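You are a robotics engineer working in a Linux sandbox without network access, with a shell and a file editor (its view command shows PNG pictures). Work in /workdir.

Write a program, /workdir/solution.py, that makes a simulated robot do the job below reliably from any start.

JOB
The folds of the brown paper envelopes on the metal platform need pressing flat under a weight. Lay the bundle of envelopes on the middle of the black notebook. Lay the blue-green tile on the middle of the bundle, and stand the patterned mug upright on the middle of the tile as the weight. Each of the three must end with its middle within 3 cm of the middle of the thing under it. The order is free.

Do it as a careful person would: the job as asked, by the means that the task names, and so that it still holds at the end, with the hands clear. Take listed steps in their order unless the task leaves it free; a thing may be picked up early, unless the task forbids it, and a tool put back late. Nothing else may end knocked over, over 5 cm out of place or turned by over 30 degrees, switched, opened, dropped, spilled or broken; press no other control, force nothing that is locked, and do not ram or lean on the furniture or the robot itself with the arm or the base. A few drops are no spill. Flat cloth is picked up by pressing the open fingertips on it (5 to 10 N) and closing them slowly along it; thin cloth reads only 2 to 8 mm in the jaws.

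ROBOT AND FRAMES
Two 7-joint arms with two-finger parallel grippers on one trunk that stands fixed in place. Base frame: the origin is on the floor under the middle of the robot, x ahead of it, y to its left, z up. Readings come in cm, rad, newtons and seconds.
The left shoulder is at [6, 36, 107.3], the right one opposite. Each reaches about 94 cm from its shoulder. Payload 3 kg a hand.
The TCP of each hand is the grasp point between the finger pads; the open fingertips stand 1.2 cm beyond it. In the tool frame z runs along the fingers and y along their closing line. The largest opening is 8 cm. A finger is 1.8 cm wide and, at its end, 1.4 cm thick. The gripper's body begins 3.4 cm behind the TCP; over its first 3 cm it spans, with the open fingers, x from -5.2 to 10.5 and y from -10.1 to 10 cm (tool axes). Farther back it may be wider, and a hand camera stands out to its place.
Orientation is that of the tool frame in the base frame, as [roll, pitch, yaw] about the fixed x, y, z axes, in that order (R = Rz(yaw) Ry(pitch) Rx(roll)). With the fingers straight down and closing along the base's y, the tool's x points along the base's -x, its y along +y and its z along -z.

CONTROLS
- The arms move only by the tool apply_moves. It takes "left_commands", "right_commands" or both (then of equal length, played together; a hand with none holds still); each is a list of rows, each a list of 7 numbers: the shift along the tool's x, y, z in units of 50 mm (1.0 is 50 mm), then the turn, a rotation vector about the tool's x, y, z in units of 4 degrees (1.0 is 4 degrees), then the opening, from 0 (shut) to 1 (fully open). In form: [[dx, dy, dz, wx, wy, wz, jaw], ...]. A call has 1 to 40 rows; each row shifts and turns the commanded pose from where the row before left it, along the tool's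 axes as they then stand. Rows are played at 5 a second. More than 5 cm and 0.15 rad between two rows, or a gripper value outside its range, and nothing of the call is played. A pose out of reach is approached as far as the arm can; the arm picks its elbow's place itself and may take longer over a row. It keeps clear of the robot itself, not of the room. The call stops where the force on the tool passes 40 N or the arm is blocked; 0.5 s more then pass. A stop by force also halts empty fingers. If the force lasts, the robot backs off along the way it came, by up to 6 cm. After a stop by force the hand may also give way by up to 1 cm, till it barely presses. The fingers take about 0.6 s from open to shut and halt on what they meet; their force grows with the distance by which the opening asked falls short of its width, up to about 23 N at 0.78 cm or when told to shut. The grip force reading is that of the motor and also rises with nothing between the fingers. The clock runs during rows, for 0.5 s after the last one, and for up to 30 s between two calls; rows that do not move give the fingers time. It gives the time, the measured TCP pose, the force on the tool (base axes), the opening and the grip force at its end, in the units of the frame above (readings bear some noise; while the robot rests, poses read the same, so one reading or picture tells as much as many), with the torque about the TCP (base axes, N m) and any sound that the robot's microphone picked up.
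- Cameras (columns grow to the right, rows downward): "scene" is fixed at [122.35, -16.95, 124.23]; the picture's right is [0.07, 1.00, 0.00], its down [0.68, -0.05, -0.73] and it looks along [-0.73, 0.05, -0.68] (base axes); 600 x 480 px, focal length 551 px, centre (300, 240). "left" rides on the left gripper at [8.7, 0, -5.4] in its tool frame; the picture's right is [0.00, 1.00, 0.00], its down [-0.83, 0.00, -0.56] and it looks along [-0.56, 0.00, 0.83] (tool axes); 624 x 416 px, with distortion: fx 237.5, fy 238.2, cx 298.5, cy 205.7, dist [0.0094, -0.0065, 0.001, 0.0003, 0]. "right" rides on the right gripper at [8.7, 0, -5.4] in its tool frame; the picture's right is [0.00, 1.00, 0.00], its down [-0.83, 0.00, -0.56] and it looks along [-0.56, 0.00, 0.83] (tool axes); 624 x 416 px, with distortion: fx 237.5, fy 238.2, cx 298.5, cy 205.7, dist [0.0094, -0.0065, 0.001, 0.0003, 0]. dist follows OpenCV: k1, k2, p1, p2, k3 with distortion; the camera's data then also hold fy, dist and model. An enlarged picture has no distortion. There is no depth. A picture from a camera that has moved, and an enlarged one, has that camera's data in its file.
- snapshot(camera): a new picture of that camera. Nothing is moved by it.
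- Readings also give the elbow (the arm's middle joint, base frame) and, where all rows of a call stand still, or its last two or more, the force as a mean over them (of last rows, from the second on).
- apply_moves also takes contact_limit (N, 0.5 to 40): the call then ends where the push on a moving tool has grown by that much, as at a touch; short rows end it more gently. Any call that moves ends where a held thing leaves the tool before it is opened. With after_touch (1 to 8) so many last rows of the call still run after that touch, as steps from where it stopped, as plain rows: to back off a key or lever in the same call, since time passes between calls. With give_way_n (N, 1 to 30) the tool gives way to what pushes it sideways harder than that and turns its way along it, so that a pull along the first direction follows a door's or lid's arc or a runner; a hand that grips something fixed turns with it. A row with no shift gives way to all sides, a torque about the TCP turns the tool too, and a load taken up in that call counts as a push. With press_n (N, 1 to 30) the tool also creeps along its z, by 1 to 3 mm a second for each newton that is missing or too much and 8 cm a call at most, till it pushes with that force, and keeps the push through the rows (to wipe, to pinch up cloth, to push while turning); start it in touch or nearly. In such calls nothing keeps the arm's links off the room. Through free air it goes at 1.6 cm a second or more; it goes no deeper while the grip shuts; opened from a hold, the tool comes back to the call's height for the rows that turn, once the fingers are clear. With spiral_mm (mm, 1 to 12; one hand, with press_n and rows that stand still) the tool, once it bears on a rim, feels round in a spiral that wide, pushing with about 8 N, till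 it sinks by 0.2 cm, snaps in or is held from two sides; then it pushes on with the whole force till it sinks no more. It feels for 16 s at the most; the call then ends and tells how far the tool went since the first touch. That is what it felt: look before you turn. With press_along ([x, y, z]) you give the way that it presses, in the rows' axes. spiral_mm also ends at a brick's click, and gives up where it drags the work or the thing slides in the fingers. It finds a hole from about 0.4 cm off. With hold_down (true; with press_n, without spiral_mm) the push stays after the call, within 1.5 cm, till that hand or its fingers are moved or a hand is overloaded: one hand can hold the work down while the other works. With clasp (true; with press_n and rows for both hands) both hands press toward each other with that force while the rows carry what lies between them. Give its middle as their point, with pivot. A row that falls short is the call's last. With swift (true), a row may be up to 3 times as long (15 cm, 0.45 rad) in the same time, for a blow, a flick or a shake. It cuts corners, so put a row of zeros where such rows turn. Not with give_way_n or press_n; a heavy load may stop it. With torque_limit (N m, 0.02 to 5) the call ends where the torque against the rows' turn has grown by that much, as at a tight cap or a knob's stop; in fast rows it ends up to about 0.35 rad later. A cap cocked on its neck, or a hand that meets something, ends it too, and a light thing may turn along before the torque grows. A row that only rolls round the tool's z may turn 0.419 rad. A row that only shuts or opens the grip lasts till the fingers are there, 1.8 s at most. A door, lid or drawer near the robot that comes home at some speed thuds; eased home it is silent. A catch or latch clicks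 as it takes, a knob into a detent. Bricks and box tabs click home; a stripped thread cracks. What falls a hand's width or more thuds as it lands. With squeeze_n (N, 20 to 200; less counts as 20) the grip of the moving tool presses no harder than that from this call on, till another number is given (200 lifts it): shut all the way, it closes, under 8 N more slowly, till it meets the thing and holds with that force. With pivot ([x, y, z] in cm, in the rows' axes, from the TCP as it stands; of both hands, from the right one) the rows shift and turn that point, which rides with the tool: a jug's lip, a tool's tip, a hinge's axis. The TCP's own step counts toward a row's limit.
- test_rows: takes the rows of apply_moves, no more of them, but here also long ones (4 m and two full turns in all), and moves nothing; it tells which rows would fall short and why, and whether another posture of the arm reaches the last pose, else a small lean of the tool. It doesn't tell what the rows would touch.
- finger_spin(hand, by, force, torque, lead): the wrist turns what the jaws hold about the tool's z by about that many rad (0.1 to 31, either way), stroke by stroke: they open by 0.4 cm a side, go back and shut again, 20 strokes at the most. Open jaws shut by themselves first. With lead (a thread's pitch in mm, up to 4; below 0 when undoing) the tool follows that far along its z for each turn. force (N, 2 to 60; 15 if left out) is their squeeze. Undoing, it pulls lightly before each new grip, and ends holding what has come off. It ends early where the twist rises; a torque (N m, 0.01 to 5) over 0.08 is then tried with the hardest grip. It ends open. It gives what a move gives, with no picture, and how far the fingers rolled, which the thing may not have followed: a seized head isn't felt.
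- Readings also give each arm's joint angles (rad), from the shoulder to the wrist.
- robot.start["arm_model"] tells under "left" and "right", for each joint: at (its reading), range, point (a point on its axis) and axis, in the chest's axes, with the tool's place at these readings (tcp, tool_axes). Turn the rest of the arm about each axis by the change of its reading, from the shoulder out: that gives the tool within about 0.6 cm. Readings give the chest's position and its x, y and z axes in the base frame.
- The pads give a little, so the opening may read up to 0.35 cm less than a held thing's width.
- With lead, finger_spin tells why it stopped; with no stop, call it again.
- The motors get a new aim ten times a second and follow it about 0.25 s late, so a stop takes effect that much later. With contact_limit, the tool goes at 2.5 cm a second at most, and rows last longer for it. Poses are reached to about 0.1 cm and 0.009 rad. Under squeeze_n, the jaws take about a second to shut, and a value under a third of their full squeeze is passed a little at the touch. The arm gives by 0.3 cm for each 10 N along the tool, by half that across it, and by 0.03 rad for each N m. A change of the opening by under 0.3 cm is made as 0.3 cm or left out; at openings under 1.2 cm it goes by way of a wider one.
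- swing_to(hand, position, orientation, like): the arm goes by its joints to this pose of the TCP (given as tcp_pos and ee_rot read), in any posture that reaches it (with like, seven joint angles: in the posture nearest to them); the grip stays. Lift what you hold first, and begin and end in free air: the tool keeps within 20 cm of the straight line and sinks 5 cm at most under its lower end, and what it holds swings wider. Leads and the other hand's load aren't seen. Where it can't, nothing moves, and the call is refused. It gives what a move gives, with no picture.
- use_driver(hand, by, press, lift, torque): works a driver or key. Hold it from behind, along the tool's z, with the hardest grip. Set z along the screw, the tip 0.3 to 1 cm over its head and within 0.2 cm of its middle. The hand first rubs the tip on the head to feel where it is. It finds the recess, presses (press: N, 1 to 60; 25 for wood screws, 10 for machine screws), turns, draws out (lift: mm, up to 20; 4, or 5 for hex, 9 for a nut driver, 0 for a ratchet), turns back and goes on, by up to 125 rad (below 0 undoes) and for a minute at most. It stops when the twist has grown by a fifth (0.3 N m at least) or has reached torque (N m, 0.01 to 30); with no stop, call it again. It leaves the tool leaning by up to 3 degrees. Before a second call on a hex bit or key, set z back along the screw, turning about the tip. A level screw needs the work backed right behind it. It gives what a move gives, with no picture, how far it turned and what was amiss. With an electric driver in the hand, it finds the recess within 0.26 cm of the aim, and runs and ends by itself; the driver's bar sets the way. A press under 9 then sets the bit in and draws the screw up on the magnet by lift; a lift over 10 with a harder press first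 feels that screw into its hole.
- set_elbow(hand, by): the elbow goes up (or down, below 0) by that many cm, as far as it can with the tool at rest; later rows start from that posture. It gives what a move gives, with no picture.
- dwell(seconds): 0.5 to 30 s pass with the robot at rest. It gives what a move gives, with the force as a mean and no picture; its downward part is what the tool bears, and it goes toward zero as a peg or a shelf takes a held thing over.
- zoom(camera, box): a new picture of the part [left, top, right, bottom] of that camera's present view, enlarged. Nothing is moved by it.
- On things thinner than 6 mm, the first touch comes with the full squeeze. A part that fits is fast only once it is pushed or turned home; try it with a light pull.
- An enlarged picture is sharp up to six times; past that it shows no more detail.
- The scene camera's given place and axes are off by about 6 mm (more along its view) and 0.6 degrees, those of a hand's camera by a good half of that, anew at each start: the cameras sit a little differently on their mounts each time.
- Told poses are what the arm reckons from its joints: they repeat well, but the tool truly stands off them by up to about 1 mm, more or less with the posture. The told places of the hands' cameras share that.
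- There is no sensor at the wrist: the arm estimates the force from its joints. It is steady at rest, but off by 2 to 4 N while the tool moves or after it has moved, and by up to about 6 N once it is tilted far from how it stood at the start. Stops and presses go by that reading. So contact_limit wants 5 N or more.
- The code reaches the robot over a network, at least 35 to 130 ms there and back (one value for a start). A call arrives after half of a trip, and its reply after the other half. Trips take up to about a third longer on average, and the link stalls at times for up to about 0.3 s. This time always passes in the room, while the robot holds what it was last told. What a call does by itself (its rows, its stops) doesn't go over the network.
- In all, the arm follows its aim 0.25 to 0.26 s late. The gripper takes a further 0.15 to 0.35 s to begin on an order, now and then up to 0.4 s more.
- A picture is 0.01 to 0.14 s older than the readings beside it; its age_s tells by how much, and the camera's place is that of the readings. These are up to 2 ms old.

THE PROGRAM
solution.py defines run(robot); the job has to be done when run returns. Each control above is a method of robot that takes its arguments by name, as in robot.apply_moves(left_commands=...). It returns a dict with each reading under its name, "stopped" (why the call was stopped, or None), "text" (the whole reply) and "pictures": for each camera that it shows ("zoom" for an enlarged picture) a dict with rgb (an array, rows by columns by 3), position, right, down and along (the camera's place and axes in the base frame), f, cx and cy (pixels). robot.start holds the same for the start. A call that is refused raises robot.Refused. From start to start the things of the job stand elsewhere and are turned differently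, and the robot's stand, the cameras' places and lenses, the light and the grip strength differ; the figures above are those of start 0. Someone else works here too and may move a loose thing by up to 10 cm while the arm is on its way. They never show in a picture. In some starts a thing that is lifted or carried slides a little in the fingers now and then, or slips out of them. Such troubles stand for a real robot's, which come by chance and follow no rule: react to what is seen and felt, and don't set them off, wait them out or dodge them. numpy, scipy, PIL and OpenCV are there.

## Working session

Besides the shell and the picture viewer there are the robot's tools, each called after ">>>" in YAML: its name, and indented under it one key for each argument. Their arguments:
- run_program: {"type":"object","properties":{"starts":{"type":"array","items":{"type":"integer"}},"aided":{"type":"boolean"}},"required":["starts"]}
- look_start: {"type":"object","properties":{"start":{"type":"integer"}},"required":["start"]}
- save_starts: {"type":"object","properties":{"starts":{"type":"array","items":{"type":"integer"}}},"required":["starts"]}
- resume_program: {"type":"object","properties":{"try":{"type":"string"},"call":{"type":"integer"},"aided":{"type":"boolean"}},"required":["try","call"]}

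Start 0 reads:
t: 0.0
left_tcp_pos: [54.35, 13.45, 86.68]
left_ee_rot: [3.141, 0.0, -3.142]
left_ft_force: [0.0, 0.0, 0.0]
left_wrist_torque: [0.0, 0.0, 0.0]
left_gripper_width: 8.02
left_gripper_force: 0.1
left_joint angles: [0.48, 0.288, -0.042, 2.283, 0.021, 0.569, 0.422]
left_elbow: [21.1, 28.51, 135.31]
right_tcp_pos: [57.93, -38.24, 79.39]
right_ee_rot: [-3.141, 0.0, 3.14]
right_ft_force: [0.0, 0.0, 0.0]
right_wrist_torque: [0.0, 0.0, 0.0]
right_gripper_width: 8.02
right_gripper_force: 0.0
right_joint angles: [-0.017, 0.438, -0.023, 2.313, 0.024, 0.393, -0.059]
right_elbow: [26.91, -36.61, 132.4]
chest position: [-0.01, -0.01, 107.31]
chest axes: [[1.0, 0.0, 0.0], [0.0, 1.0, 0.0], [0.0, 0.0, 1.0]]
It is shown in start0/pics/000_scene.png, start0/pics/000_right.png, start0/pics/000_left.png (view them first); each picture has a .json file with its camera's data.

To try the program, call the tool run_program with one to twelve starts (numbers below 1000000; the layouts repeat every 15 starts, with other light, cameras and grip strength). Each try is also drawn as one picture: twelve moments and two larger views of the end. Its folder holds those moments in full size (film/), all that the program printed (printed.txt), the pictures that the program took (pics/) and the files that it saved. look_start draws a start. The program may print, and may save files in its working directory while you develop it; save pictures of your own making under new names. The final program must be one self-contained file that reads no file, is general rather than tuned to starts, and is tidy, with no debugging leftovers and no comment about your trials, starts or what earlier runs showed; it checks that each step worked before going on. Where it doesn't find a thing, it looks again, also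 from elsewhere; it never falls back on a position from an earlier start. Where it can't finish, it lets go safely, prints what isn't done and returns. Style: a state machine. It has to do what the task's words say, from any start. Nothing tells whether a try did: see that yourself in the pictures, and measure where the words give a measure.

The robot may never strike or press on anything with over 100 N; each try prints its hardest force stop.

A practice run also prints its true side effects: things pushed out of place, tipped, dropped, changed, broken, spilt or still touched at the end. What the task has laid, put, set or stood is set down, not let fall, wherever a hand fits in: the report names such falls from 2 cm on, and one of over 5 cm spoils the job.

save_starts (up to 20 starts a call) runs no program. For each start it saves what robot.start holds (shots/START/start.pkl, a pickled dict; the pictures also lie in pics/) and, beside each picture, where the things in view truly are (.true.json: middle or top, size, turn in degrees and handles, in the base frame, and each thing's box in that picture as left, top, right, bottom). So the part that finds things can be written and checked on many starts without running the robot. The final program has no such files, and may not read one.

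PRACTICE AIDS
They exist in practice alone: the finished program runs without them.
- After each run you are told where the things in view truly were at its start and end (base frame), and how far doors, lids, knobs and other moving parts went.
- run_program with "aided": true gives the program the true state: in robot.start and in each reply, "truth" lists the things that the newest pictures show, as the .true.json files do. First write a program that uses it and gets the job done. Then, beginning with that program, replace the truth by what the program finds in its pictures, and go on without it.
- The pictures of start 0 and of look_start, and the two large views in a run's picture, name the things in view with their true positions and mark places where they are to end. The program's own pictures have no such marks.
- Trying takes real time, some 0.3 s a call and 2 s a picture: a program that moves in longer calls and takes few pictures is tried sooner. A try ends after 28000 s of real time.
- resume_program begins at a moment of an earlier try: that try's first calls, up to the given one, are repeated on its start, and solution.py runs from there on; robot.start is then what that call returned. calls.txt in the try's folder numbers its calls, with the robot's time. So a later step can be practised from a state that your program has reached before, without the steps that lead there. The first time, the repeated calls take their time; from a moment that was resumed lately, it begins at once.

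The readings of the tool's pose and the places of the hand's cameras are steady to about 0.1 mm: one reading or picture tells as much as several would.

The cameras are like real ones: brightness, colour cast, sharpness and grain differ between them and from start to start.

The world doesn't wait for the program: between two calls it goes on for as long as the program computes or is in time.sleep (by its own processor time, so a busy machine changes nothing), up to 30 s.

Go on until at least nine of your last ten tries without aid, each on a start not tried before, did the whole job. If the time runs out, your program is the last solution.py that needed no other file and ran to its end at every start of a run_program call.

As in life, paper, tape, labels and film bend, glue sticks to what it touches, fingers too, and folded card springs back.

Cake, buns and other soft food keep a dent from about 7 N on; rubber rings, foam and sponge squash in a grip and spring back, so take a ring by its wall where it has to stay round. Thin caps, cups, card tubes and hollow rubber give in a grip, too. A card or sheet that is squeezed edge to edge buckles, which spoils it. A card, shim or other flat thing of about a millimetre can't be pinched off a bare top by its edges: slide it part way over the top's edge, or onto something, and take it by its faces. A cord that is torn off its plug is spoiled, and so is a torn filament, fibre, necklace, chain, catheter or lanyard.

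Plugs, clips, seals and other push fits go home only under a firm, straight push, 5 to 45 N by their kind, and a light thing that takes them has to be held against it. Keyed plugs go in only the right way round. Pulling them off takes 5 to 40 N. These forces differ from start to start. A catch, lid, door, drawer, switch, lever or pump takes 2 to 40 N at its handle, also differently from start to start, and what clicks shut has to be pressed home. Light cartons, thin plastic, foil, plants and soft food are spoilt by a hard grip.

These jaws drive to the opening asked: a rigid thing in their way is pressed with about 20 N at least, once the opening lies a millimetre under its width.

```bash
cd /workdir; ls -laR . | head -50; cat start0/pics/*.json; nproc; python3 -c "import cv2, scipy, numpy; print(cv2.__version__, scipy.__version__, numpy.__version__)"
```

```text
.:
total 16
drwxr-xr-x  4 agent agent 4096 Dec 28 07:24 .
drwxr-xr-x 22 root  root  4096 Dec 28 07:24 ..
drwxr-xr-x  2 agent agent 4096 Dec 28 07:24 pics
drwxr-xr-x  3 agent agent 4096 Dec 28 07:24 start0

./pics:
total 8
drwxr-xr-x 2 agent agent 4096 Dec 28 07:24 .
drwxr-xr-x 4 agent agent 4096 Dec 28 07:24 ..

./start0:
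total 12
drwxr-xr-x 3 agent agent 4096 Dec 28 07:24 .
drwxr-xr-x 4 agent agent 4096 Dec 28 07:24 ..
drwxr-xr-x 2 agent agent 4096 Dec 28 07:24 pics

./start0/pics:
total 1244
drwxr-xr-x 2 agent agent   4096 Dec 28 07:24 .
drwxr-xr-x 3 agent agent   4096 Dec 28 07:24 ..
-rw-r--r-- 1 agent agent    267 Jan  1  1970 000_left.json
-rw-r--r-- 1 agent agent 433201 Jan  1  1970 000_left.png
-rw-r--r-- 1 agent agent    271 Jan  1  1970 000_right.json
-rw-r--r-- 1 agent agent 375118 Jan  1  1970 000_right.png
-rw-r--r-- 1 agent agent    196 Jan  1  1970 000_scene.json
-rw-r--r-- 1 agent agent 439840 Jan  1  1970 000_scene.png
{"position": [45.72, 13.55, 92.0], "right": [-0.0012, 1.0, 0.0026], "down": [0.826, -0.0005, 0.5635], "along": [0.5635, 0.0028, -0.826], "f": 237.5, "cx": 298.5, "cy": 205.7, "fy": 238.2, "dist": [0.0094, -0.0065, 0.001, 0.0003, 0], "model": "radial", "age_s": 0.025}{"position": [49.24, -38.19, 84.71], "right": [-0.0004, 1.0, 0.0025], "down": [0.8267, -0.0011, 0.5628], "along": [0.5628, 0.0024, -0.8267], "f": 237.5, "cx": 298.5, "cy": 205.7, "fy": 238.2, "dist": [0.0094, -0.0065, 0.001, 0.0003, 0], "model": "radial", "age_s": 0.025}{"position": [122.35, -16.95, 124.23], "right": [0.0728, 0.9973, 0.0], "down": [0.678, -0.0495, -0.7334], "along": [-0.7315, 0.0534, -0.6798], "f": 551.1, "cx": 300.0, "cy": 240.0, "age_s": 0.047}2
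4.12.0 1.16.1 2.3.5
```

View /workdir/start0/pics/000_scene.png

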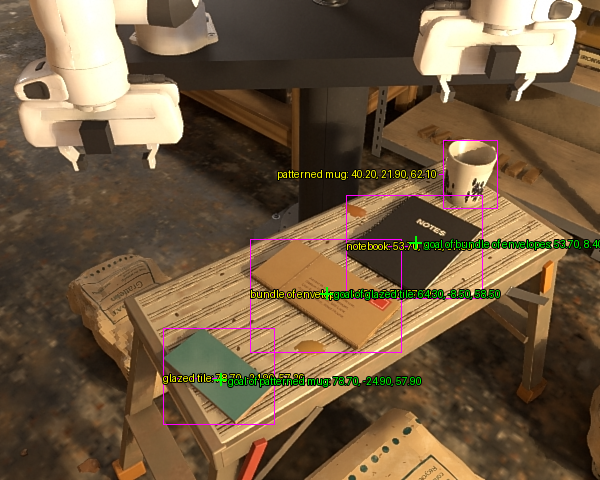

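View /workdir/start0/pics/000_right.png

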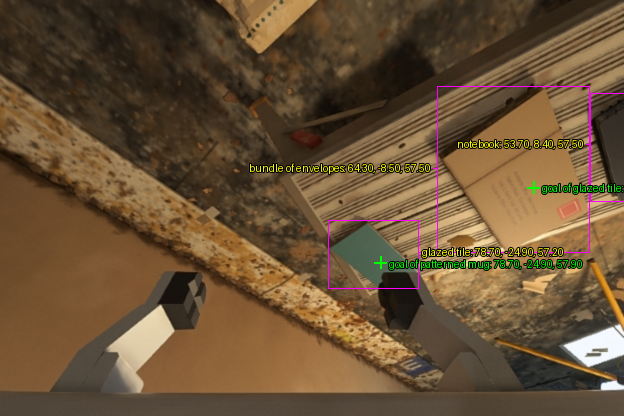

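View /workdir/start0/pics/000_left.png

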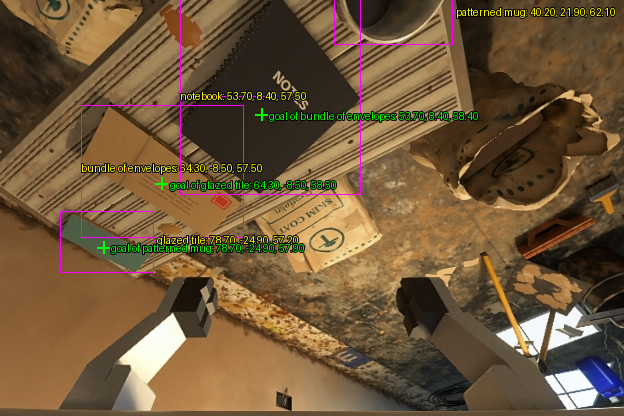

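>>> save_starts:
  starts: [0,1,2,3,4,5,6,7,8,9,10,11,12,13,14,15,16,17,18,19]

```text
shots/0: start.pkl, pics/000_scene.true.json, pics/000_right.true.json, pics/000_left.true.json
shots/1: start.pkl, pics/000_scene.true.json, pics/000_right.true.json, pics/000_left.true.json
shots/2: start.pkl, pics/000_scene.true.json, pics/000_right.true.json, pics/000_left.true.json
shots/3: start.pkl, pics/000_scene.true.json, pics/000_right.true.json, pics/000_left.true.json
shots/4: start.pkl, pics/000_scene.true.json, pics/000_right.true.json, pics/000_left.true.json
shots/5: start.pkl, pics/000_scene.true.json, pics/000_right.true.json, pics/000_left.true.json
shots/6: start.pkl, pics/000_scene.true.json, pics/000_right.true.json, pics/000_left.true.json
shots/7: start.pkl, pics/000_scene.true.json, pics/000_right.true.json, pics/000_left.true.json
shots/8: start.pkl, pics/000_scene.true.json, pics/000_right.true.json, pics/000_left.true.json
shots/9: start.pkl, pics/000_scene.true.json, pics/000_right.true.json, pics/000_left.true.json
shots/10: start.pkl, pics/000_scene.true.json, pics/000_right.true.json, pics/000_left.true.json
shots/11: start.pkl, pics/000_scene.true.json, pics/000_right.true.json, pics/000_left.true.json
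shots/12: start.pkl, pics/000_scene.true.json, pics/000_right.true.json, pics/000_left.true.json
shots/13: start.pkl, pics/000_scene.true.json, pics/000_right.true.json, pics/000_left.true.json
shots/14: start.pkl, pics/000_scene.true.json, pics/000_right.true.json, pics/000_left.true.json
shots/15: start.pkl, pics/000_scene.true.json, pics/000_right.true.json, pics/000_left.true.json
shots/16: start.pkl, pics/000_scene.true.json, pics/000_right.true.json, pics/000_left.true.json
shots/17: start.pkl, pics/000_scene.true.json, pics/000_right.true.json, pics/000_left.true.json
shots/18: start.pkl, pics/000_scene.true.json, pics/000_right.true.json, pics/000_left.true.json
shots/19: start.pkl, pics/000_scene.true.json, pics/000_right.true.json, pics/000_left.true.json
```

```bash
cd /workdir; ls shots/0/pics; cat shots/0/pics/000_scene.true.json; echo; python3 -c "
import pickle
d=pickle.load(open('shots/0/start.pkl','rb'))
for k,v in d.items():
    if k=='pictures':
        for c,p in v.items(): print(c,{a:(b if a!='rgb' else b.shape) for a,b in p.items()})
    else: print(k,repr(v))
"
python3 -c "
import json
for s in range(20):
    d=json.load(open(f'shots/{s}/pics/000_scene.true.json'))
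    print(s)
    print(d)
" | cut -c1-1200 | head -20
```

```text
000_left.json
000_left.png
000_left.true.json
000_right.json
000_right.png
000_right.true.json
000_scene.json
000_scene.png
000_scene.true.json
{"time_s": 0.0, "things": [{"name": "bundle of envelopes", "centre": [64.3, -8.5, 57.5], "size": [22.4, 11.4, 1.4], "yaw": 45.0, "tilt": 0, "foot_top_z": [56.8, 58.2], "box": [250, 239, 401, 352]}, {"name": "notebook", "centre": [53.7, 8.4, 57.5], "size": [15.5, 21.0, 1.3], "yaw": 45.0, "tilt": 0, "foot_top_z": [56.8, 58.1], "box": [346, 195, 482, 298]}, {"name": "glazed tile", "centre": [78.7, -24.9, 57.2], "size": [15.0, 7.5, 0.8], "yaw": 45.0, "tilt": 0, "foot_top_z": [56.8, 57.6], "box": [163, 328, 274, 424]}, {"name": "patterned mug", "centre": [40.2, 21.9, 62.1], "size": [12.5, 8.6, 10.5], "yaw": 127.0, "tilt": 0, "foot_top_z": [56.8, 67.4], "handles": [[36.8, 26.3, 62.8]], "box": [443, 140, 497, 208]}]}
stopped None
text 't: 0.0\nleft_tcp_pos: [54.35, 13.45, 86.68]\nleft_ee_rot: [3.141, 0.0, -3.142]\nleft_ft_force: [0.0, 0.0, 0.0]\nleft_wrist_torque: [0.0, 0.0, 0.0]\nleft_gripper_width: 8.02\nleft_gripper_force: 0.1\nleft_joint angles: [0.48, 0.288, -0.042, 2.283, 0.021, 0.569, 0.422]\nleft_elbow: [21.1, 28.51, 135.31]\nright_tcp_pos: [57.93, -38.24, 79.39]\nright_ee_rot: [-3.141, 0.0, 3.14]\nright_ft_force: [0.0, 0.0, 0.0]\nright_wrist_torque: [0.0, 0.0, 0.0]\nright_gripper_width: 8.02\nright_gripper_force: 0.0\nright_joint angles: [-0.017, 0.438, -0.023, 2.313, 0.024, 0.393, -0.059]\nright_elbow: [26.91, -36.61, 132.4]\nchest position: [-0.01, -0.01, 107.31]\nchest axes: [[1.0, 0.0, 0.0], [0.0, 1.0, 0.0], [0.0, 0.0, 1.0]]'
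t 0.0
left_tcp_pos [54.35, 13.45, 86.68]
left_ee_rot [3.141, 0.0, -3.142]
left_ft_force [0.0, 0.0, 0.0]
left_wrist_torque [0.0, 0.0, 0.0]
left_gripper_width 8.02
left_gripper_force 0.1
left_joint angles [0.48, 0.288, -0.042, 2.283, 0.021, 0.569, 0.422]
left_elbow [21.1, 28.51, 135.31]
right_tcp_pos [57.93, -38.24, 79.39]
right_ee_rot [-3.141, 0.0, 3.14]
right_ft_force [0.0, 0.0, 0.0]
right_wrist_torque [0.0, 0.0, 0.0]
right_gripper_width 8.02
right_gripper_force 0.0
right_joint angles [-0.017, 0.438, -0.023, 2.313, 0.024, 0.393, -0.059]
right_elbow [26.91, -36.61, 132.4]
chest position [-0.01, -0.01, 107.31]
chest axes [[1.0, 0.0, 0.0], [0.0, 1.0, 0.0], [0.0, 0.0, 1.0]]
scene {'position': array([122.35, -16.95, 124.23]), 'right': array([0.0728, 0.9973, 0.    ]), 'down': array([ 0.678 , -0.0495, -0.7334]), 'along': array([-0.7315,  0.0534, -0.6798]), 'f': 551.1, 'cx': 300.0, 'cy': 240.0, 'age_s': 0.047, 'rgb': (480, 600, 3)}
right {'position': array([ 49.24, -38.19,  84.71]), 'right': array([-4.0e-04,  1.0e+00,  2.5e-03]), 'down': array([ 0.8267, -0.0011,  0.5628]), 'along': array([ 0.5628,  0.0024, -0.8267]), 'f': 237.5, 'cx': 298.5, 'cy': 205.7, 'fy': 238.2, 'dist': array([ 0.0094, -0.0065,  0.001 ,  0.0003,  0.    ]), 'model': 'radial', 'age_s': 0.025, 'rgb': (416, 624, 3)}
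left {'position': array([45.72, 13.55, 92.  ]), 'right': array([-0.0012,  1.    ,  0.0026]), 'down': array([ 8.260e-01, -5.000e-04,  5.635e-01]), 'along': array([ 0.5635,  0.0028, -0.826 ]), 'f': 237.5, 'cx': 298.5, 'cy': 205.7, 'fy': 238.2, 'dist': array([ 0.0094, -0.0065,  0.001 ,  0.0003,  0.    ]), 'model': 'radial', 'age_s': 0.025, 'rgb': (416, 624, 3)}
arm_model {'left': {'at': [0.47997, 0.28833, -0.04206, 2.28359, 0.02129, 0.56933, 0.42167], 'range': [[-2.86234, 2.86234], [-1.72788, 1.72788], [-2.86234, 2.86234], [0.10472, 3.03687], [-2.86234, 2.86234], [-0.57596, 3.12414], [-3.64774, 2.07694]], 'point': [[6.0, 36.0, 0.0], [6.0, 36.0, 0.0], [13.97, 31.85, 30.3], [21.14, 28.51, 27.95], [46.32, 17.04, 0.07], [46.32, 17.04, 0.07], [54.36, 13.44, -10.62]], 'axis': [[0.0, 0.0, -1.0], [0.4617, 0.887, 0.0], [-0.2522, 0.1313, -0.9587], [0.4255, 0.9049, 0.012], [-0.4926, 0.2205, 0.8419], [0.4093, 0.9124, 0.0005], [-0.0009, -0.0002, 1.0]], 'slides': [False, False, False, False, False, False, False], 'tcp': [54.36, 13.44, -20.62], 'tool_axes': [[-1.0, 0.0001, -0.0009], [0.0001, 1.0, 0.0002], [0.0009, 0.0002, -1.0]]}, 'right': {'at': [-0.01745, 0.43773, -0.02251, 2.31186, 0.02478, 0.39218, -0.05969], 'range': [[-2.86234, 2.86234], [-1.72788, 1.72788], [-2.86234, 2.86234], [0.10472, 3.03687], [-2.86234, 2.86234], [-0.57596, 3.12414], [-3.64774, 2.07694]], 'point': [[6.0, -36.0, 0.0], [6.0, -36.0, 0.0], [19.4, -36.23, 28.62], [26.86, -36.55, 25.12], [49.13, -37.7, -7.21], [49.13, -37.7, -7.21], [57.91, -38.24, -17.91]], 'axis': [[0.0, 0.0, 1.0], [0.0175, 0.9998, 0.0], [0.4239, -0.0074, 0.9057], [0.0379, 0.9992, -0.0095], [0.3814, -0.0233, -0.9241], [0.0608, 0.9982, -0.0001], [-0.0001, -0.0001, -1.0]], 'slides': [False, False, False, False, False, False, False], 'tcp': [57.91, -38.24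, -27.91], 'tool_axes': [[-1.0, 0.001, 0.0001], [0.001, 1.0, -0.0001], [-0.0001, -0.0001, -1.0]]}}
0
{'time_s': 0.0, 'things': [{'name': 'bundle of envelopes', 'centre': [64.3, -8.5, 57.5], 'size': [22.4, 11.4, 1.4], 'yaw': 45.0, 'tilt': 0, 'foot_top_z': [56.8, 58.2], 'box': [250, 239, 401, 352]}, {'name': 'notebook', 'centre': [53.7, 8.4, 57.5], 'size': [15.5, 21.0, 1.3], 'yaw': 45.0, 'tilt': 0, 'foot_top_z': [56.8, 58.1], 'box': [346, 195, 482, 298]}, {'name': 'glazed tile', 'centre': [78.7, -24.9, 57.2], 'size': [15.0, 7.5, 0.8], 'yaw': 45.0, 'tilt': 0, 'foot_top_z': [56.8, 57.6], 'box': [163, 328, 274, 424]}, {'name': 'patterned mug', 'centre': [40.2, 21.9, 62.1], 'size': [12.5, 8.6, 10.5], 'yaw': 127.0, 'tilt': 0, 'foot_top_z': [56.8, 67.4], 'handles': [[36.8, 26.3, 62.8]], 'box': [443, 140, 497, 208]}]}
1
{'time_s': 0.0, 'things': [{'name': 'bundle of envelopes', 'centre': [56.9, -7.6, 57.5], 'size': [22.4, 11.4, 1.4], 'yaw': 45.0, 'tilt': 0, 'foot_top_z': [56.8, 58.2], 'box': [260, 267, 363, 318]}, {'name': 'notebook', 'centre': [46.6, 8.5, 57.5], 'size': [15.5, 21.0, 1.3], 'yaw': 45.0, 'tilt': 0, 'foot_top_z': [56.8, 58.1], 'box': [290, 190, 358, 262]}, {'name': 'glazed tile', 'centre': [74.0, -24.7, 57.2], 'size': [15.0, 7.5, 0.8], 'yaw': 45.0, 'tilt': 0, 'foot_top_z': [56.8, 57.6], 'box': [278, 381, 358, 425]}, {'name': 'patterned mug', 'centre': [35.9, 24.0, 62.1], 'size': [12.5, 8.6, 10.5], 'yaw': 127.0, 'tilt': 0, 'foot_top_z': [56.8, 67.4], 'handles': [[32.5, 28.4, 62.8]], 'box': [313, 133, 348, 184]}]}
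2
{'time_s': 0.0, 'things': [{'name': 'bundle of envelopes', 'centre': [61.1, -15.5, 57.5], 'size': [22.4, 11.4, 1.4], 'yaw': 45.0, 'tilt': 0, 'foot_top_z': [56.8, 58.2], 'box': [192, 311, 318, 393]}, {'name': 'notebook', 'centre': [50.1, 4.9, 57.5], 'size': [15.5, 21.0, 1.3], 'yaw': 45.0, 'tilt': 0, 'foot_top_z': [56.8, 58.1], 'box': [273, 229, 368, 323]}, {'name': 'glazed tile', 'centre': [70.8, -27.2, 57.2], 'size': [15.0, 7.5, 0.8], 'yaw': 45.0, 'tilt': 0, 'foot_top_z': [56.8, 57.6], 'box': [173, 388, 265, 450]}, {'name': 'patterned mug', 'centre': [39.8, 19.8, 62.1], 'size': [12.5, 8.6, 10.5], 'yaw': 127.0, 'tilt': 0, 'foot_top_z': [56.8, 67.4], 'handles': [[36.4, 24.2, 62.8]], 'box': [337, 178, 377, 235]}]}
3
{'time_s': 0.0, 'things': [{'name': 'bundle of envelopes', 'centre': [62.6, -5.4, 57.5], 'size': [22.4, 11.4, 1.4], 'yaw': 45.0, 'tilt': 0, 'foot_top_z': [56.8, 58.2], 'box': [270, 287, 384, 341]}, {'name': 'notebook', 'centre': [49.4, 9.9, 57.5], 'size': [15.5, 21.0, 1.3], 'yaw': 57.0, 'tilt': 0, 'foot_top_z': [56.8, 58.1], 'box': [299, 206, 383, 282]}, {'name': 'glazed tile', 'centre': [75.2, -21.9, 57.2], 'size': [15.0, 7.5, 0.8], 'yaw': 45.0, 'tilt': 0, 'foot_top_z': [56.8, 57.6], 'box': [263, 383, 350, 427]}, {'name': 'patterned mug', 'centre': [31.1, 23.7, 62.1], 'size': [12.5, 8.6, 10.5], 'yaw': 127.0, 'tilt': 0, 'foot_top_z': [56.8, 67.4], 'handles': [[27.8, 28.1, 62.8]], 'box': [310, 138, 348, 191]}]}
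4
{'time_s': 0.0, 'things': [{'name': 'bundle of envelopes', 'centre': [60.2, -8.2, 57.5], 'size': [22.4, 11.4, 1.4], 'yaw': 45.0, 'tilt': 0, 'foot_top_z': [56.8, 58.2], 'box': [250, 277, 389, 359]}, {'name': 'notebook', 'centre': [43.9, 4.2, 57.5], 'size': [15.5, 21.0, 1.3], 'yaw': -134.0, 'tilt': 0, 'foot_top_z': [56.8, 58.1], 'box': [287, 205, 384, 285]}, {'name': 'glazed tile', 'centre': [69.3, -25.5, 57.2], 'size': [15.0, 7.5, 0.8], 'yaw': 45.0, 'tilt': 0, 'foot_top_z': [56.8, 57.6], 'box': [191, 359, 301, 432]}, {'name': 'patterned mug', 'centre': [31.8, 19.2, 62.1], 'size': [12.5, 8.6, 10.5], 'yaw': 127.0, 'tilt': 0, 'foot_top_z': [56.8, 67.4], 'handles': [[28.5, 23.6, 62.8]], 'box': [351, 152, 391, 208]}]}
5
{'time_s': 0.0, 'things': [{'name': 'bundle of envelopes', 'centre': [62.4, -12.3, 57.5], 'size': [22.4, 11.4, 1.4], 'yaw': 45.0, 'tilt': 0, 'foot_top_z': [56.8, 58.2], 'box': [175, 273, 251, 374]}, {'name': 'notebook', 'centre': [46.6, 8.5, 57.5], 'size': [15.5, 21.0, 1.3], 'yaw': 45.0, 'tilt': 0, 'foot_top_z': [56.8, 58.1], 'box': [282, 268, 405, 348]}, {'name': 'glazed tile', 'centre': [71.8, -21.0, 57.2], 'size': [15.0, 7.5, 0.8], 'yaw': 45.0, 'tilt': 0, 'foot_top_z': [56.8, 57.6], 'box': [123, 304, 170, 374]}, {'name': 'patterned mug', 'centre': [34.5, 22.4, 62.1], 'size': [12.5, 8.6, 10.5], 'yaw': 127.0, 'tilt': 0, 'foot_top_z': [56.8, 67.4], 'handles': [[31.1, 26.8, 62.8]], 'box': [404, 243, 464, 305]}]}
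6
{'time_s': 0.0, 'things': [{'name': 'bundle of envelopes', 'centre': [63.0, -9.4, 57.5], 'size': [22.4, 11.4, 1.4], 'yaw': 45.0, 'tilt': 0, 'foot_top_z': [56.8, 58.2], 'box': [174, 201, 320, 274]}, {'name': 'notebook', 'centre': [49.8, 2.7, 57.5], 'size': [15.5, 21.0, 1.3], 'yaw': 42.0, 'tilt': 0, 'foot_top_z': [56.8, 58.1], 'box': [221, 251, 354, 374]}, {'name': 'glazed tile', 'centre': [75.7, -24.2, 57.2], 'size': [15.0, 7.5, 0.8], 'yaw': 45.0, 'tilt': 0, 'foot_top_z': [56.8, 57.6], 'box': [182, 156, 268, 194]}, {'name': 'patterned mug', 'centre': [34.8, 17.9, 62.1], 'size': [12.5, 8.6, 10.5], 'yaw': 127.0, 'tilt': 0, 'foot_top_z': [56.8, 67.4], 'handles': [[31.5, 22.4, 62.8]], 'box': [304, 331, 378, 448]}]}
7
{'time_s': 0.0, 'things': [{'name': 'bundle of envelopes', 'centre': [57.7, -9.3, 57.5], 'size': [22.4, 11.4, 1.4], 'yaw': 45.0, 'tilt': 0, 'foot_top_z': [56.8, 58.2], 'box': [194, 289, 352, 384]}, {'name': 'notebook', 'centre': [46.6, 8.5, 57.5], 'size': [15.5, 21.0, 1.3], 'yaw': 45.0, 'tilt': 0, 'foot_top_z': [56.8, 58.1], 'box': [288, 229, 408, 319]}, {'name': 'glazed tile', 'centre': [66.9, -20.3, 57.2], 'size': [15.0, 7.5, 0.8], 'yaw': 45.0, 'tilt': 0, 'foot_top_z': [56.8, 57.6], 'box': [154, 358, 275, 439]}, {'name': 'patterned mug', 'centre': [27.5, 19.0, 62.1], 'size': [12.5, 8.6, 10.5], 'yaw': 127.0, 'tilt': 0, 'foot_top_z': [56.8, 67.4], 'handles': [[24.2, 23.4, 62.8]], 'box': [338, 161, 381, 222]}, {'name': 'hop-up platform', 'centre': [51.6, -1.4, 28.4], 'size': [97.2, 40.6, 56.8], 'yaw': -59.0, 'tilt': 0, 'foot_top_z': [0.0, 56.8], 'box': [63, 199, 487, 480]}]}
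8
{'time_s': 0.0, 'things': [{'name': 'bundle of envelopes', 'centre': [61.0, -7.2, 57.5], 'size': [22.4, 11.4, 1.4], 'yaw': 45.0, 'tilt': 0, 'foot_top_z': [56.8, 58.2], 'box': [255, 287, 364, 341]}, {'name': 'notebook', 'centre': [43.2, 2.2, 57.5], 'size': [15.5, 21.0, 1.3], 'yaw': -142.0, 'tilt': 0, 'foot_top_z': [56.8, 58.1], 'box': [247, 203, 326, 282]}, {'name': 'glazed tile', 'centre': [73.3, -23.7, 57.2], 'size': [15.0, 7.5, 0.8], 'yaw': 45.0, 'tilt': 0, 'foot_top_z': [56.8, 57.6], 'box': [247, 388, 331, 435]}, {'name': 'patterned mug', 'centre': [38.0, 25.2, 62.1], 'size': [12.5, 8.6, 10.5], 'yaw': 127.0, 'tilt': 0, 'foot_top_z': [56.8, 67.4], 'handles': [[34.7, 29.6, 62.8]], 'box': [325, 146, 361, 198]}]}
9
{'time_s': 0.0, 'things': [{'name': 'bundle of envelopes', 'centre': [60.5, -8.2, 57.5], 'size': [22.4, 11.4, 1.4], 'yaw': 45.0, 'tilt': 0, 'foot_top_z': [56.8, 58.2], 'box': [367, 260, 461, 357]}, {'name': 'notebook', 'centre': [44.9, 4.4, 57.5], 'size': [15.5, 21.0, 1.3], 'yaw': 165.0, 'tilt': 0, 'foot_top_z': [56.8, 58.1], 'box': [274, 244, 362, 320]}, {'name': 'glazed tile', 'centre': [70.4, -23.1, 57.2], 'size': [15.0, 7.5, 0.8], 'yaw': 45.0, 'tilt': 0, 'foot_top_z': [56.8, 57.6], 'box': [482, 313, 542, 391]}, {'name': 'patterned mug', 'centre': [29.2, 18.2, 62.1], 'size': [12.5, 8.6, 10.5], 'yaw': 127.0, 'tilt': 0, 'foot_top_z': [56.8, 67.4], 'handles': [[25.8, 22.6, 62.8]], 'box': [196, 205, 247, 268]}]}
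```

```bash
cd /workdir; python3 -c "
import json,pickle
import numpy as np
from PIL import Image, ImageDraw
for s in range(20):
    d=pickle.load(open(f'shots/{s}/start.pkl','rb'))
    th={}
    for c in ['scene','left','right']:
        for t in json.load(open(f'shots/{s}/pics/000_{c}.true.json'))['things']: th[t['name']]=t
    print(s,'cam',d['pictures']['scene']['position'],d['pictures']['scene']['f'],'L',d['left_tcp_pos'],'R',d['right_tcp_pos'], d['chest position'])
    for n,t in th.items(): print('    ',n,t['centre'],t['size'],t['yaw'])
for k in range(2):
    im=Image.new('RGB',(1800,1440 if k==0 else 1440))
    for i in range(9):
        s=k*9+i
        d=pickle.load(open(f'shots/{s}/start.pkl','rb'))
        p=Image.fromarray(d['pictures']['scene']['rgb']); ImageDraw.Draw(p).text((5,5),str(s),fill=(255,255,0))
        im.paste(p,((i%3)*600,(i//3)*480))
    im.save(f'm{k}.png')
"
```

```text
0 cam [122.35 -16.95 124.23] 551.1 L [54.35, 13.45, 86.68] R [57.93, -38.24, 79.39] [-0.01, -0.01, 107.31]
     bundle of envelopes [64.3, -8.5, 57.5] [22.4, 11.4, 1.4] 45.0
     notebook [53.7, 8.4, 57.5] [15.5, 21.0, 1.3] 45.0
     glazed tile [78.7, -24.9, 57.2] [15.0, 7.5, 0.8] 45.0
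     patterned mug [40.2, 21.9, 62.1] [12.5, 8.6, 10.5] 127.0
1 cam [ 85.09 -41.1  143.09] 427.8 L [52.46, 18.16, 87.31] R [57.58, -31.44, 85.01] [0.01, -0.0, 107.3]
     bundle of envelopes [56.9, -7.6, 57.5] [22.4, 11.4, 1.4] 45.0
     notebook [46.6, 8.5, 57.5] [15.5, 21.0, 1.3] 45.0
     glazed tile [74.0, -24.7, 57.2] [15.0, 7.5, 0.8] 45.0
     patterned mug [35.9, 24.0, 62.1] [12.5, 8.6, 10.5] 127.0
2 cam [120.3  -35.65 165.36] 618.5 L [52.2, 18.7, 89.83] R [53.36, -27.85, 81.31] [0.01, -0.0, 107.31]
     bundle of envelopes [61.1, -15.5, 57.5] [22.4, 11.4, 1.4] 45.0
     notebook [50.1, 4.9, 57.5] [15.5, 21.0, 1.3] 45.0
     glazed tile [70.8, -27.2, 57.2] [15.0, 7.5, 0.8] 45.0
     patterned mug [39.8, 19.8, 62.1] [12.5, 8.6, 10.5] 127.0
3 cam [117.6  -59.06 156.53] 615.5 L [53.81, 25.38, 81.61] R [51.5, -26.67, 79.13] [-0.0, 0.0, 107.32]
     bundle of envelopes [62.6, -5.4, 57.5] [22.4, 11.4, 1.4] 45.0
     notebook [49.4, 9.9, 57.5] [15.5, 21.0, 1.3] 57.0
     glazed tile [75.2, -21.9, 57.2] [15.0, 7.5, 0.8] 45.0
     patterned mug [31.1, 23.7, 62.1] [12.5, 8.6, 10.5] 127.0
4 cam [109.81 -35.45 121.92] 478.5 L [62.33, 19.99, 79.64] R [50.55, -35.59, 87.88] [0.01, -0.0, 107.31]
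     bundle of envelopes [60.2, -8.2, 57.5] [22.4, 11.4, 1.4] 45.0
     notebook [43.9, 4.2, 57.5] [15.5, 21.0, 1.3] -134.0
     glazed tile [69.3, -25.5, 57.2] [15.0, 7.5, 0.8] 45.0
     patterned mug [31.8, 19.2, 62.1] [12.5, 8.6, 10.5] 127.0
5 cam [125.36  45.07 158.45] 659.4 L [57.4, 17.02, 85.65] R [56.8, -27.48, 87.0] [-0.01, 0.01, 107.28]
     bundle of envelopes [62.4, -12.3, 57.5] [22.4, 11.4, 1.4] 45.0
     notebook [46.6, 8.5, 57.5] [15.5, 21.0, 1.3] 45.0
     glazed tile [71.8, -21.0, 57.2] [15.0, 7.5, 0.8] 45.0
     patterned mug [34.5, 22.4, 62.1] [12.5, 8.6, 10.5] 127.0
6 cam [ 19.07  64.99 128.81] 659.4 L [63.6, 15.53, 88.81] R [59.08, -33.56, 81.0] [-0.01, 0.0, 107.29]
     bundle of envelopes [63.0, -9.4, 57.5] [22.4, 11.4, 1.4] 45.0
     notebook [49.8, 2.7, 57.5] [15.5, 21.0, 1.3] 42.0
     glazed tile [75.7, -24.2, 57.2] [15.0, 7.5, 0.8] 45.0
     patterned mug [34.8, 17.9, 62.1] [12.5, 8.6, 10.5] 127.0
7 cam [116.24 -23.35 116.35] 523.6 L [56.61, 20.02, 80.48] R [51.17, -22.79, 84.84] [0.0, 0.01, 107.3]
     bundle of envelopes [57.7, -9.3, 57.5] [22.4, 11.4, 1.4] 45.0
     notebook [46.6, 8.5, 57.5] [15.5, 21.0, 1.3] 45.0
     glazed tile [66.9, -20.3, 57.2] [15.0, 7.5, 0.8] 45.0
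     patterned mug [27.5, 19.0, 62.1] [12.5, 8.6, 10.5] 127.0
     hop-up platform [51.6, -1.4, 28.4] [97.2, 40.6, 56.8] -59.0
8 cam [ 92.08 -37.71 139.35] 428.9 L [55.35, 23.45, 84.95] R [48.18, -28.15, 88.7] [0.01, -0.01, 107.29]
     bundle of envelopes [61.0, -7.2, 57.5] [22.4, 11.4, 1.4] 45.0
     notebook [43.2, 2.2, 57.5] [15.5, 21.0, 1.3] -142.0
     glazed tile [73.3, -23.7, 57.2] [15.0, 7.5, 0.8] 45.0
     patterned mug [38.0, 25.2, 62.1] [12.5, 8.6, 10.5] 127.0
9 cam [ 18.48 -67.01 120.63] 504.9 L [58.36, 20.55, 84.74] R [60.29, -29.09, 84.75] [-0.01, 0.01, 107.3]
     bundle of envelopes [60.5, -8.2, 57.5] [22.4, 11.4, 1.4] 45.0
     notebook [44.9, 4.4, 57.5] [15.5, 21.0, 1.3] 165.0
     glazed tile [70.4, -23.1, 57.2] [15.0, 7.5, 0.8] 45.0
     patterned mug [29.2, 18.2, 62.1] [12.5, 8.6, 10.5] 127.0
10 cam [ 88.49  59.93 128.77] 518.0 L [53.21, 18.07, 85.35] R [54.22, -29.9, 86.21] [0.0, -0.01, 107.3]
     bundle of envelopes [63.0, -6.9, 57.5] [22.4, 11.4, 1.4] 45.0
     notebook [48.8, 12.6, 57.5] [15.5, 21.0, 1.3] -27.0
     glazed tile [71.0, -27.5, 57.2] [15.0, 7.5, 0.8] 45.0
     patterned mug [32.9, 23.1, 62.1] [12.5, 8.6, 10.5] 127.0
11 cam [ 14.3  -59.36 121.34] 651.7 L [59.31, 25.76, 82.29] R [64.03, -21.75, 80.16] [0.0, -0.0, 107.31]
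     bundle of envelopes [58.5, 4.2, 57.5] [22.4, 11.4, 1.4] 45.0
     notebook [48.5, 19.3, 57.5] [15.5, 21.0, 1.3] -48.0
     glazed tile [70.6, -14.0, 57.2] [15.0, 7.5, 0.8] 45.0
     patterned mug [28.6, 23.8, 62.1] [12.5, 8.6, 10.5] 127.0
12 cam [105.12 -50.58 122.09] 465.9 L [53.19, 9.84, 80.63] R [54.18, -39.7, 89.7] [0.01, 0.02, 107.3]
     bundle of envelopes [61.5, -12.8, 57.5] [22.4, 11.4, 1.4] 45.0
     notebook [50.1, 4.9, 57.5] [15.5, 21.0, 1.3] 45.0
     glazed tile [74.3, -26.9, 57.2] [15.0, 7.5, 0.8] 45.0
     patterned mug [36.4, 17.4, 62.1] [12.5, 8.6, 10.5] 127.0
     hop-up platform [55.1, -5.0, 28.4] [97.2, 40.6, 56.8] -60.0
13 cam [120.47  -3.65 127.69] 569.1 L [61.78, 23.6, 88.01] R [58.77, -37.12, 88.55] [0.01, -0.02, 107.29]
     bundle of envelopes [58.0, -11.1, 57.5] [22.4, 11.4, 1.4] 45.0
     notebook [45.3, 16.9, 57.5] [15.5, 21.0, 1.3] -60.0
     glazed tile [67.0, -23.5, 57.2] [15.0, 7.5, 0.8] 45.0
     patterned mug [25.8, 23.2, 62.1] [12.5, 8.6, 10.5] 127.0
14 cam [ 87.   -39.08 139.49] 447.1 L [65.16, 16.75, 84.45] R [53.86, -36.02, 84.29] [0.02, -0.01, 107.29]
     bundle of envelopes [62.2, -5.4, 57.5] [22.4, 11.4, 1.4] 45.0
     notebook [44.2, 4.9, 57.5] [15.5, 21.0, 1.3] 144.0
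     glazed tile [67.1, -23.9, 57.2] [15.0, 7.5, 0.8] 45.0
     patterned mug [30.4, 15.8, 62.1] [12.5, 8.6, 10.5] 127.0
15 cam [112.66 -59.01 165.15] 603.7 L [61.05, 13.65, 84.28] R [52.35, -29.48, 83.27] [0.01, 0.01, 107.28]
     bundle of envelopes [64.3, -8.5, 57.5] [22.4, 11.4, 1.4] 45.0
     notebook [53.7, 8.4, 57.5] [15.5, 21.0, 1.3] 45.0
     glazed tile [78.7, -24.9, 57.2] [15.0, 7.5, 0.8] 45.0
     patterned mug [40.2, 21.9, 62.1] [12.5, 8.6, 10.5] 127.0
16 cam [135.73 -60.9  135.28] 659.4 L [64.8, 22.0, 84.32] R [43.7, -27.67, 86.95] [0.01, 0.01, 107.31]
     bundle of envelopes [56.9, -7.6, 57.5] [22.4, 11.4, 1.4] 45.0
     notebook [46.6, 8.5, 57.5] [15.5, 21.0, 1.3] 45.0
     glazed tile [74.0, -24.7, 57.2] [15.0, 7.5, 0.8] 45.0
     patterned mug [35.9, 24.0, 62.1] [12.5, 8.6, 10.5] 127.0
17 cam [ 94.63 -48.61 129.35] 458.4 L [65.41, 12.41, 79.19] R [54.01, -39.92, 82.64] [0.01, 0.0, 107.29]
     bundle of envelopes [61.1, -15.5, 57.5] [22.4, 11.4, 1.4] 45.0
     notebook [50.1, 4.9, 57.5] [15.5, 21.0, 1.3] 45.0
     glazed tile [70.8, -27.2, 57.2] [15.0, 7.5, 0.8] 45.0
     patterned mug [39.8, 19.8, 62.1] [12.5, 8.6, 10.5] 127.0
     hop-up platform [55.1, -5.0, 28.4] [97.2, 40.6, 56.8] -60.0
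18 cam [111.53 -30.61 127.9 ] 448.2 L [54.62, 21.42, 81.77] R [48.43, -19.17, 79.28] [0.0, -0.01, 107.31]
     bundle of envelopes [62.6, -5.4, 57.5] [22.4, 11.4, 1.4] 45.0
     notebook [49.4, 10.0, 57.5] [15.5, 21.0, 1.3] 58.0
     glazed tile [75.3, -21.9, 57.2] [15.0, 7.5, 0.8] 45.0
     patterned mug [31.1, 23.7, 62.1] [12.5, 8.6, 10.5] 127.0
     hop-up platform [55.1, 2.1, 28.4] [97.2, 40.6, 56.8] -59.0
19 cam [ 15.38 -70.97 117.35] 600.7 L [56.63, 13.69, 84.64] R [47.76, -29.32, 87.62] [0.0, -0.02, 107.31]
     bundle of envelopes [60.2, -8.2, 57.5] [22.4, 11.4, 1.4] 45.0
     notebook [43.9, 4.2, 57.5] [15.5, 21.0, 1.3] -134.0
     glazed tile [69.3, -25.5, 57.2] [15.0, 7.5, 0.8] 45.0
     patterned mug [31.8, 19.2, 62.1] [12.5, 8.6, 10.5] 127.0
```

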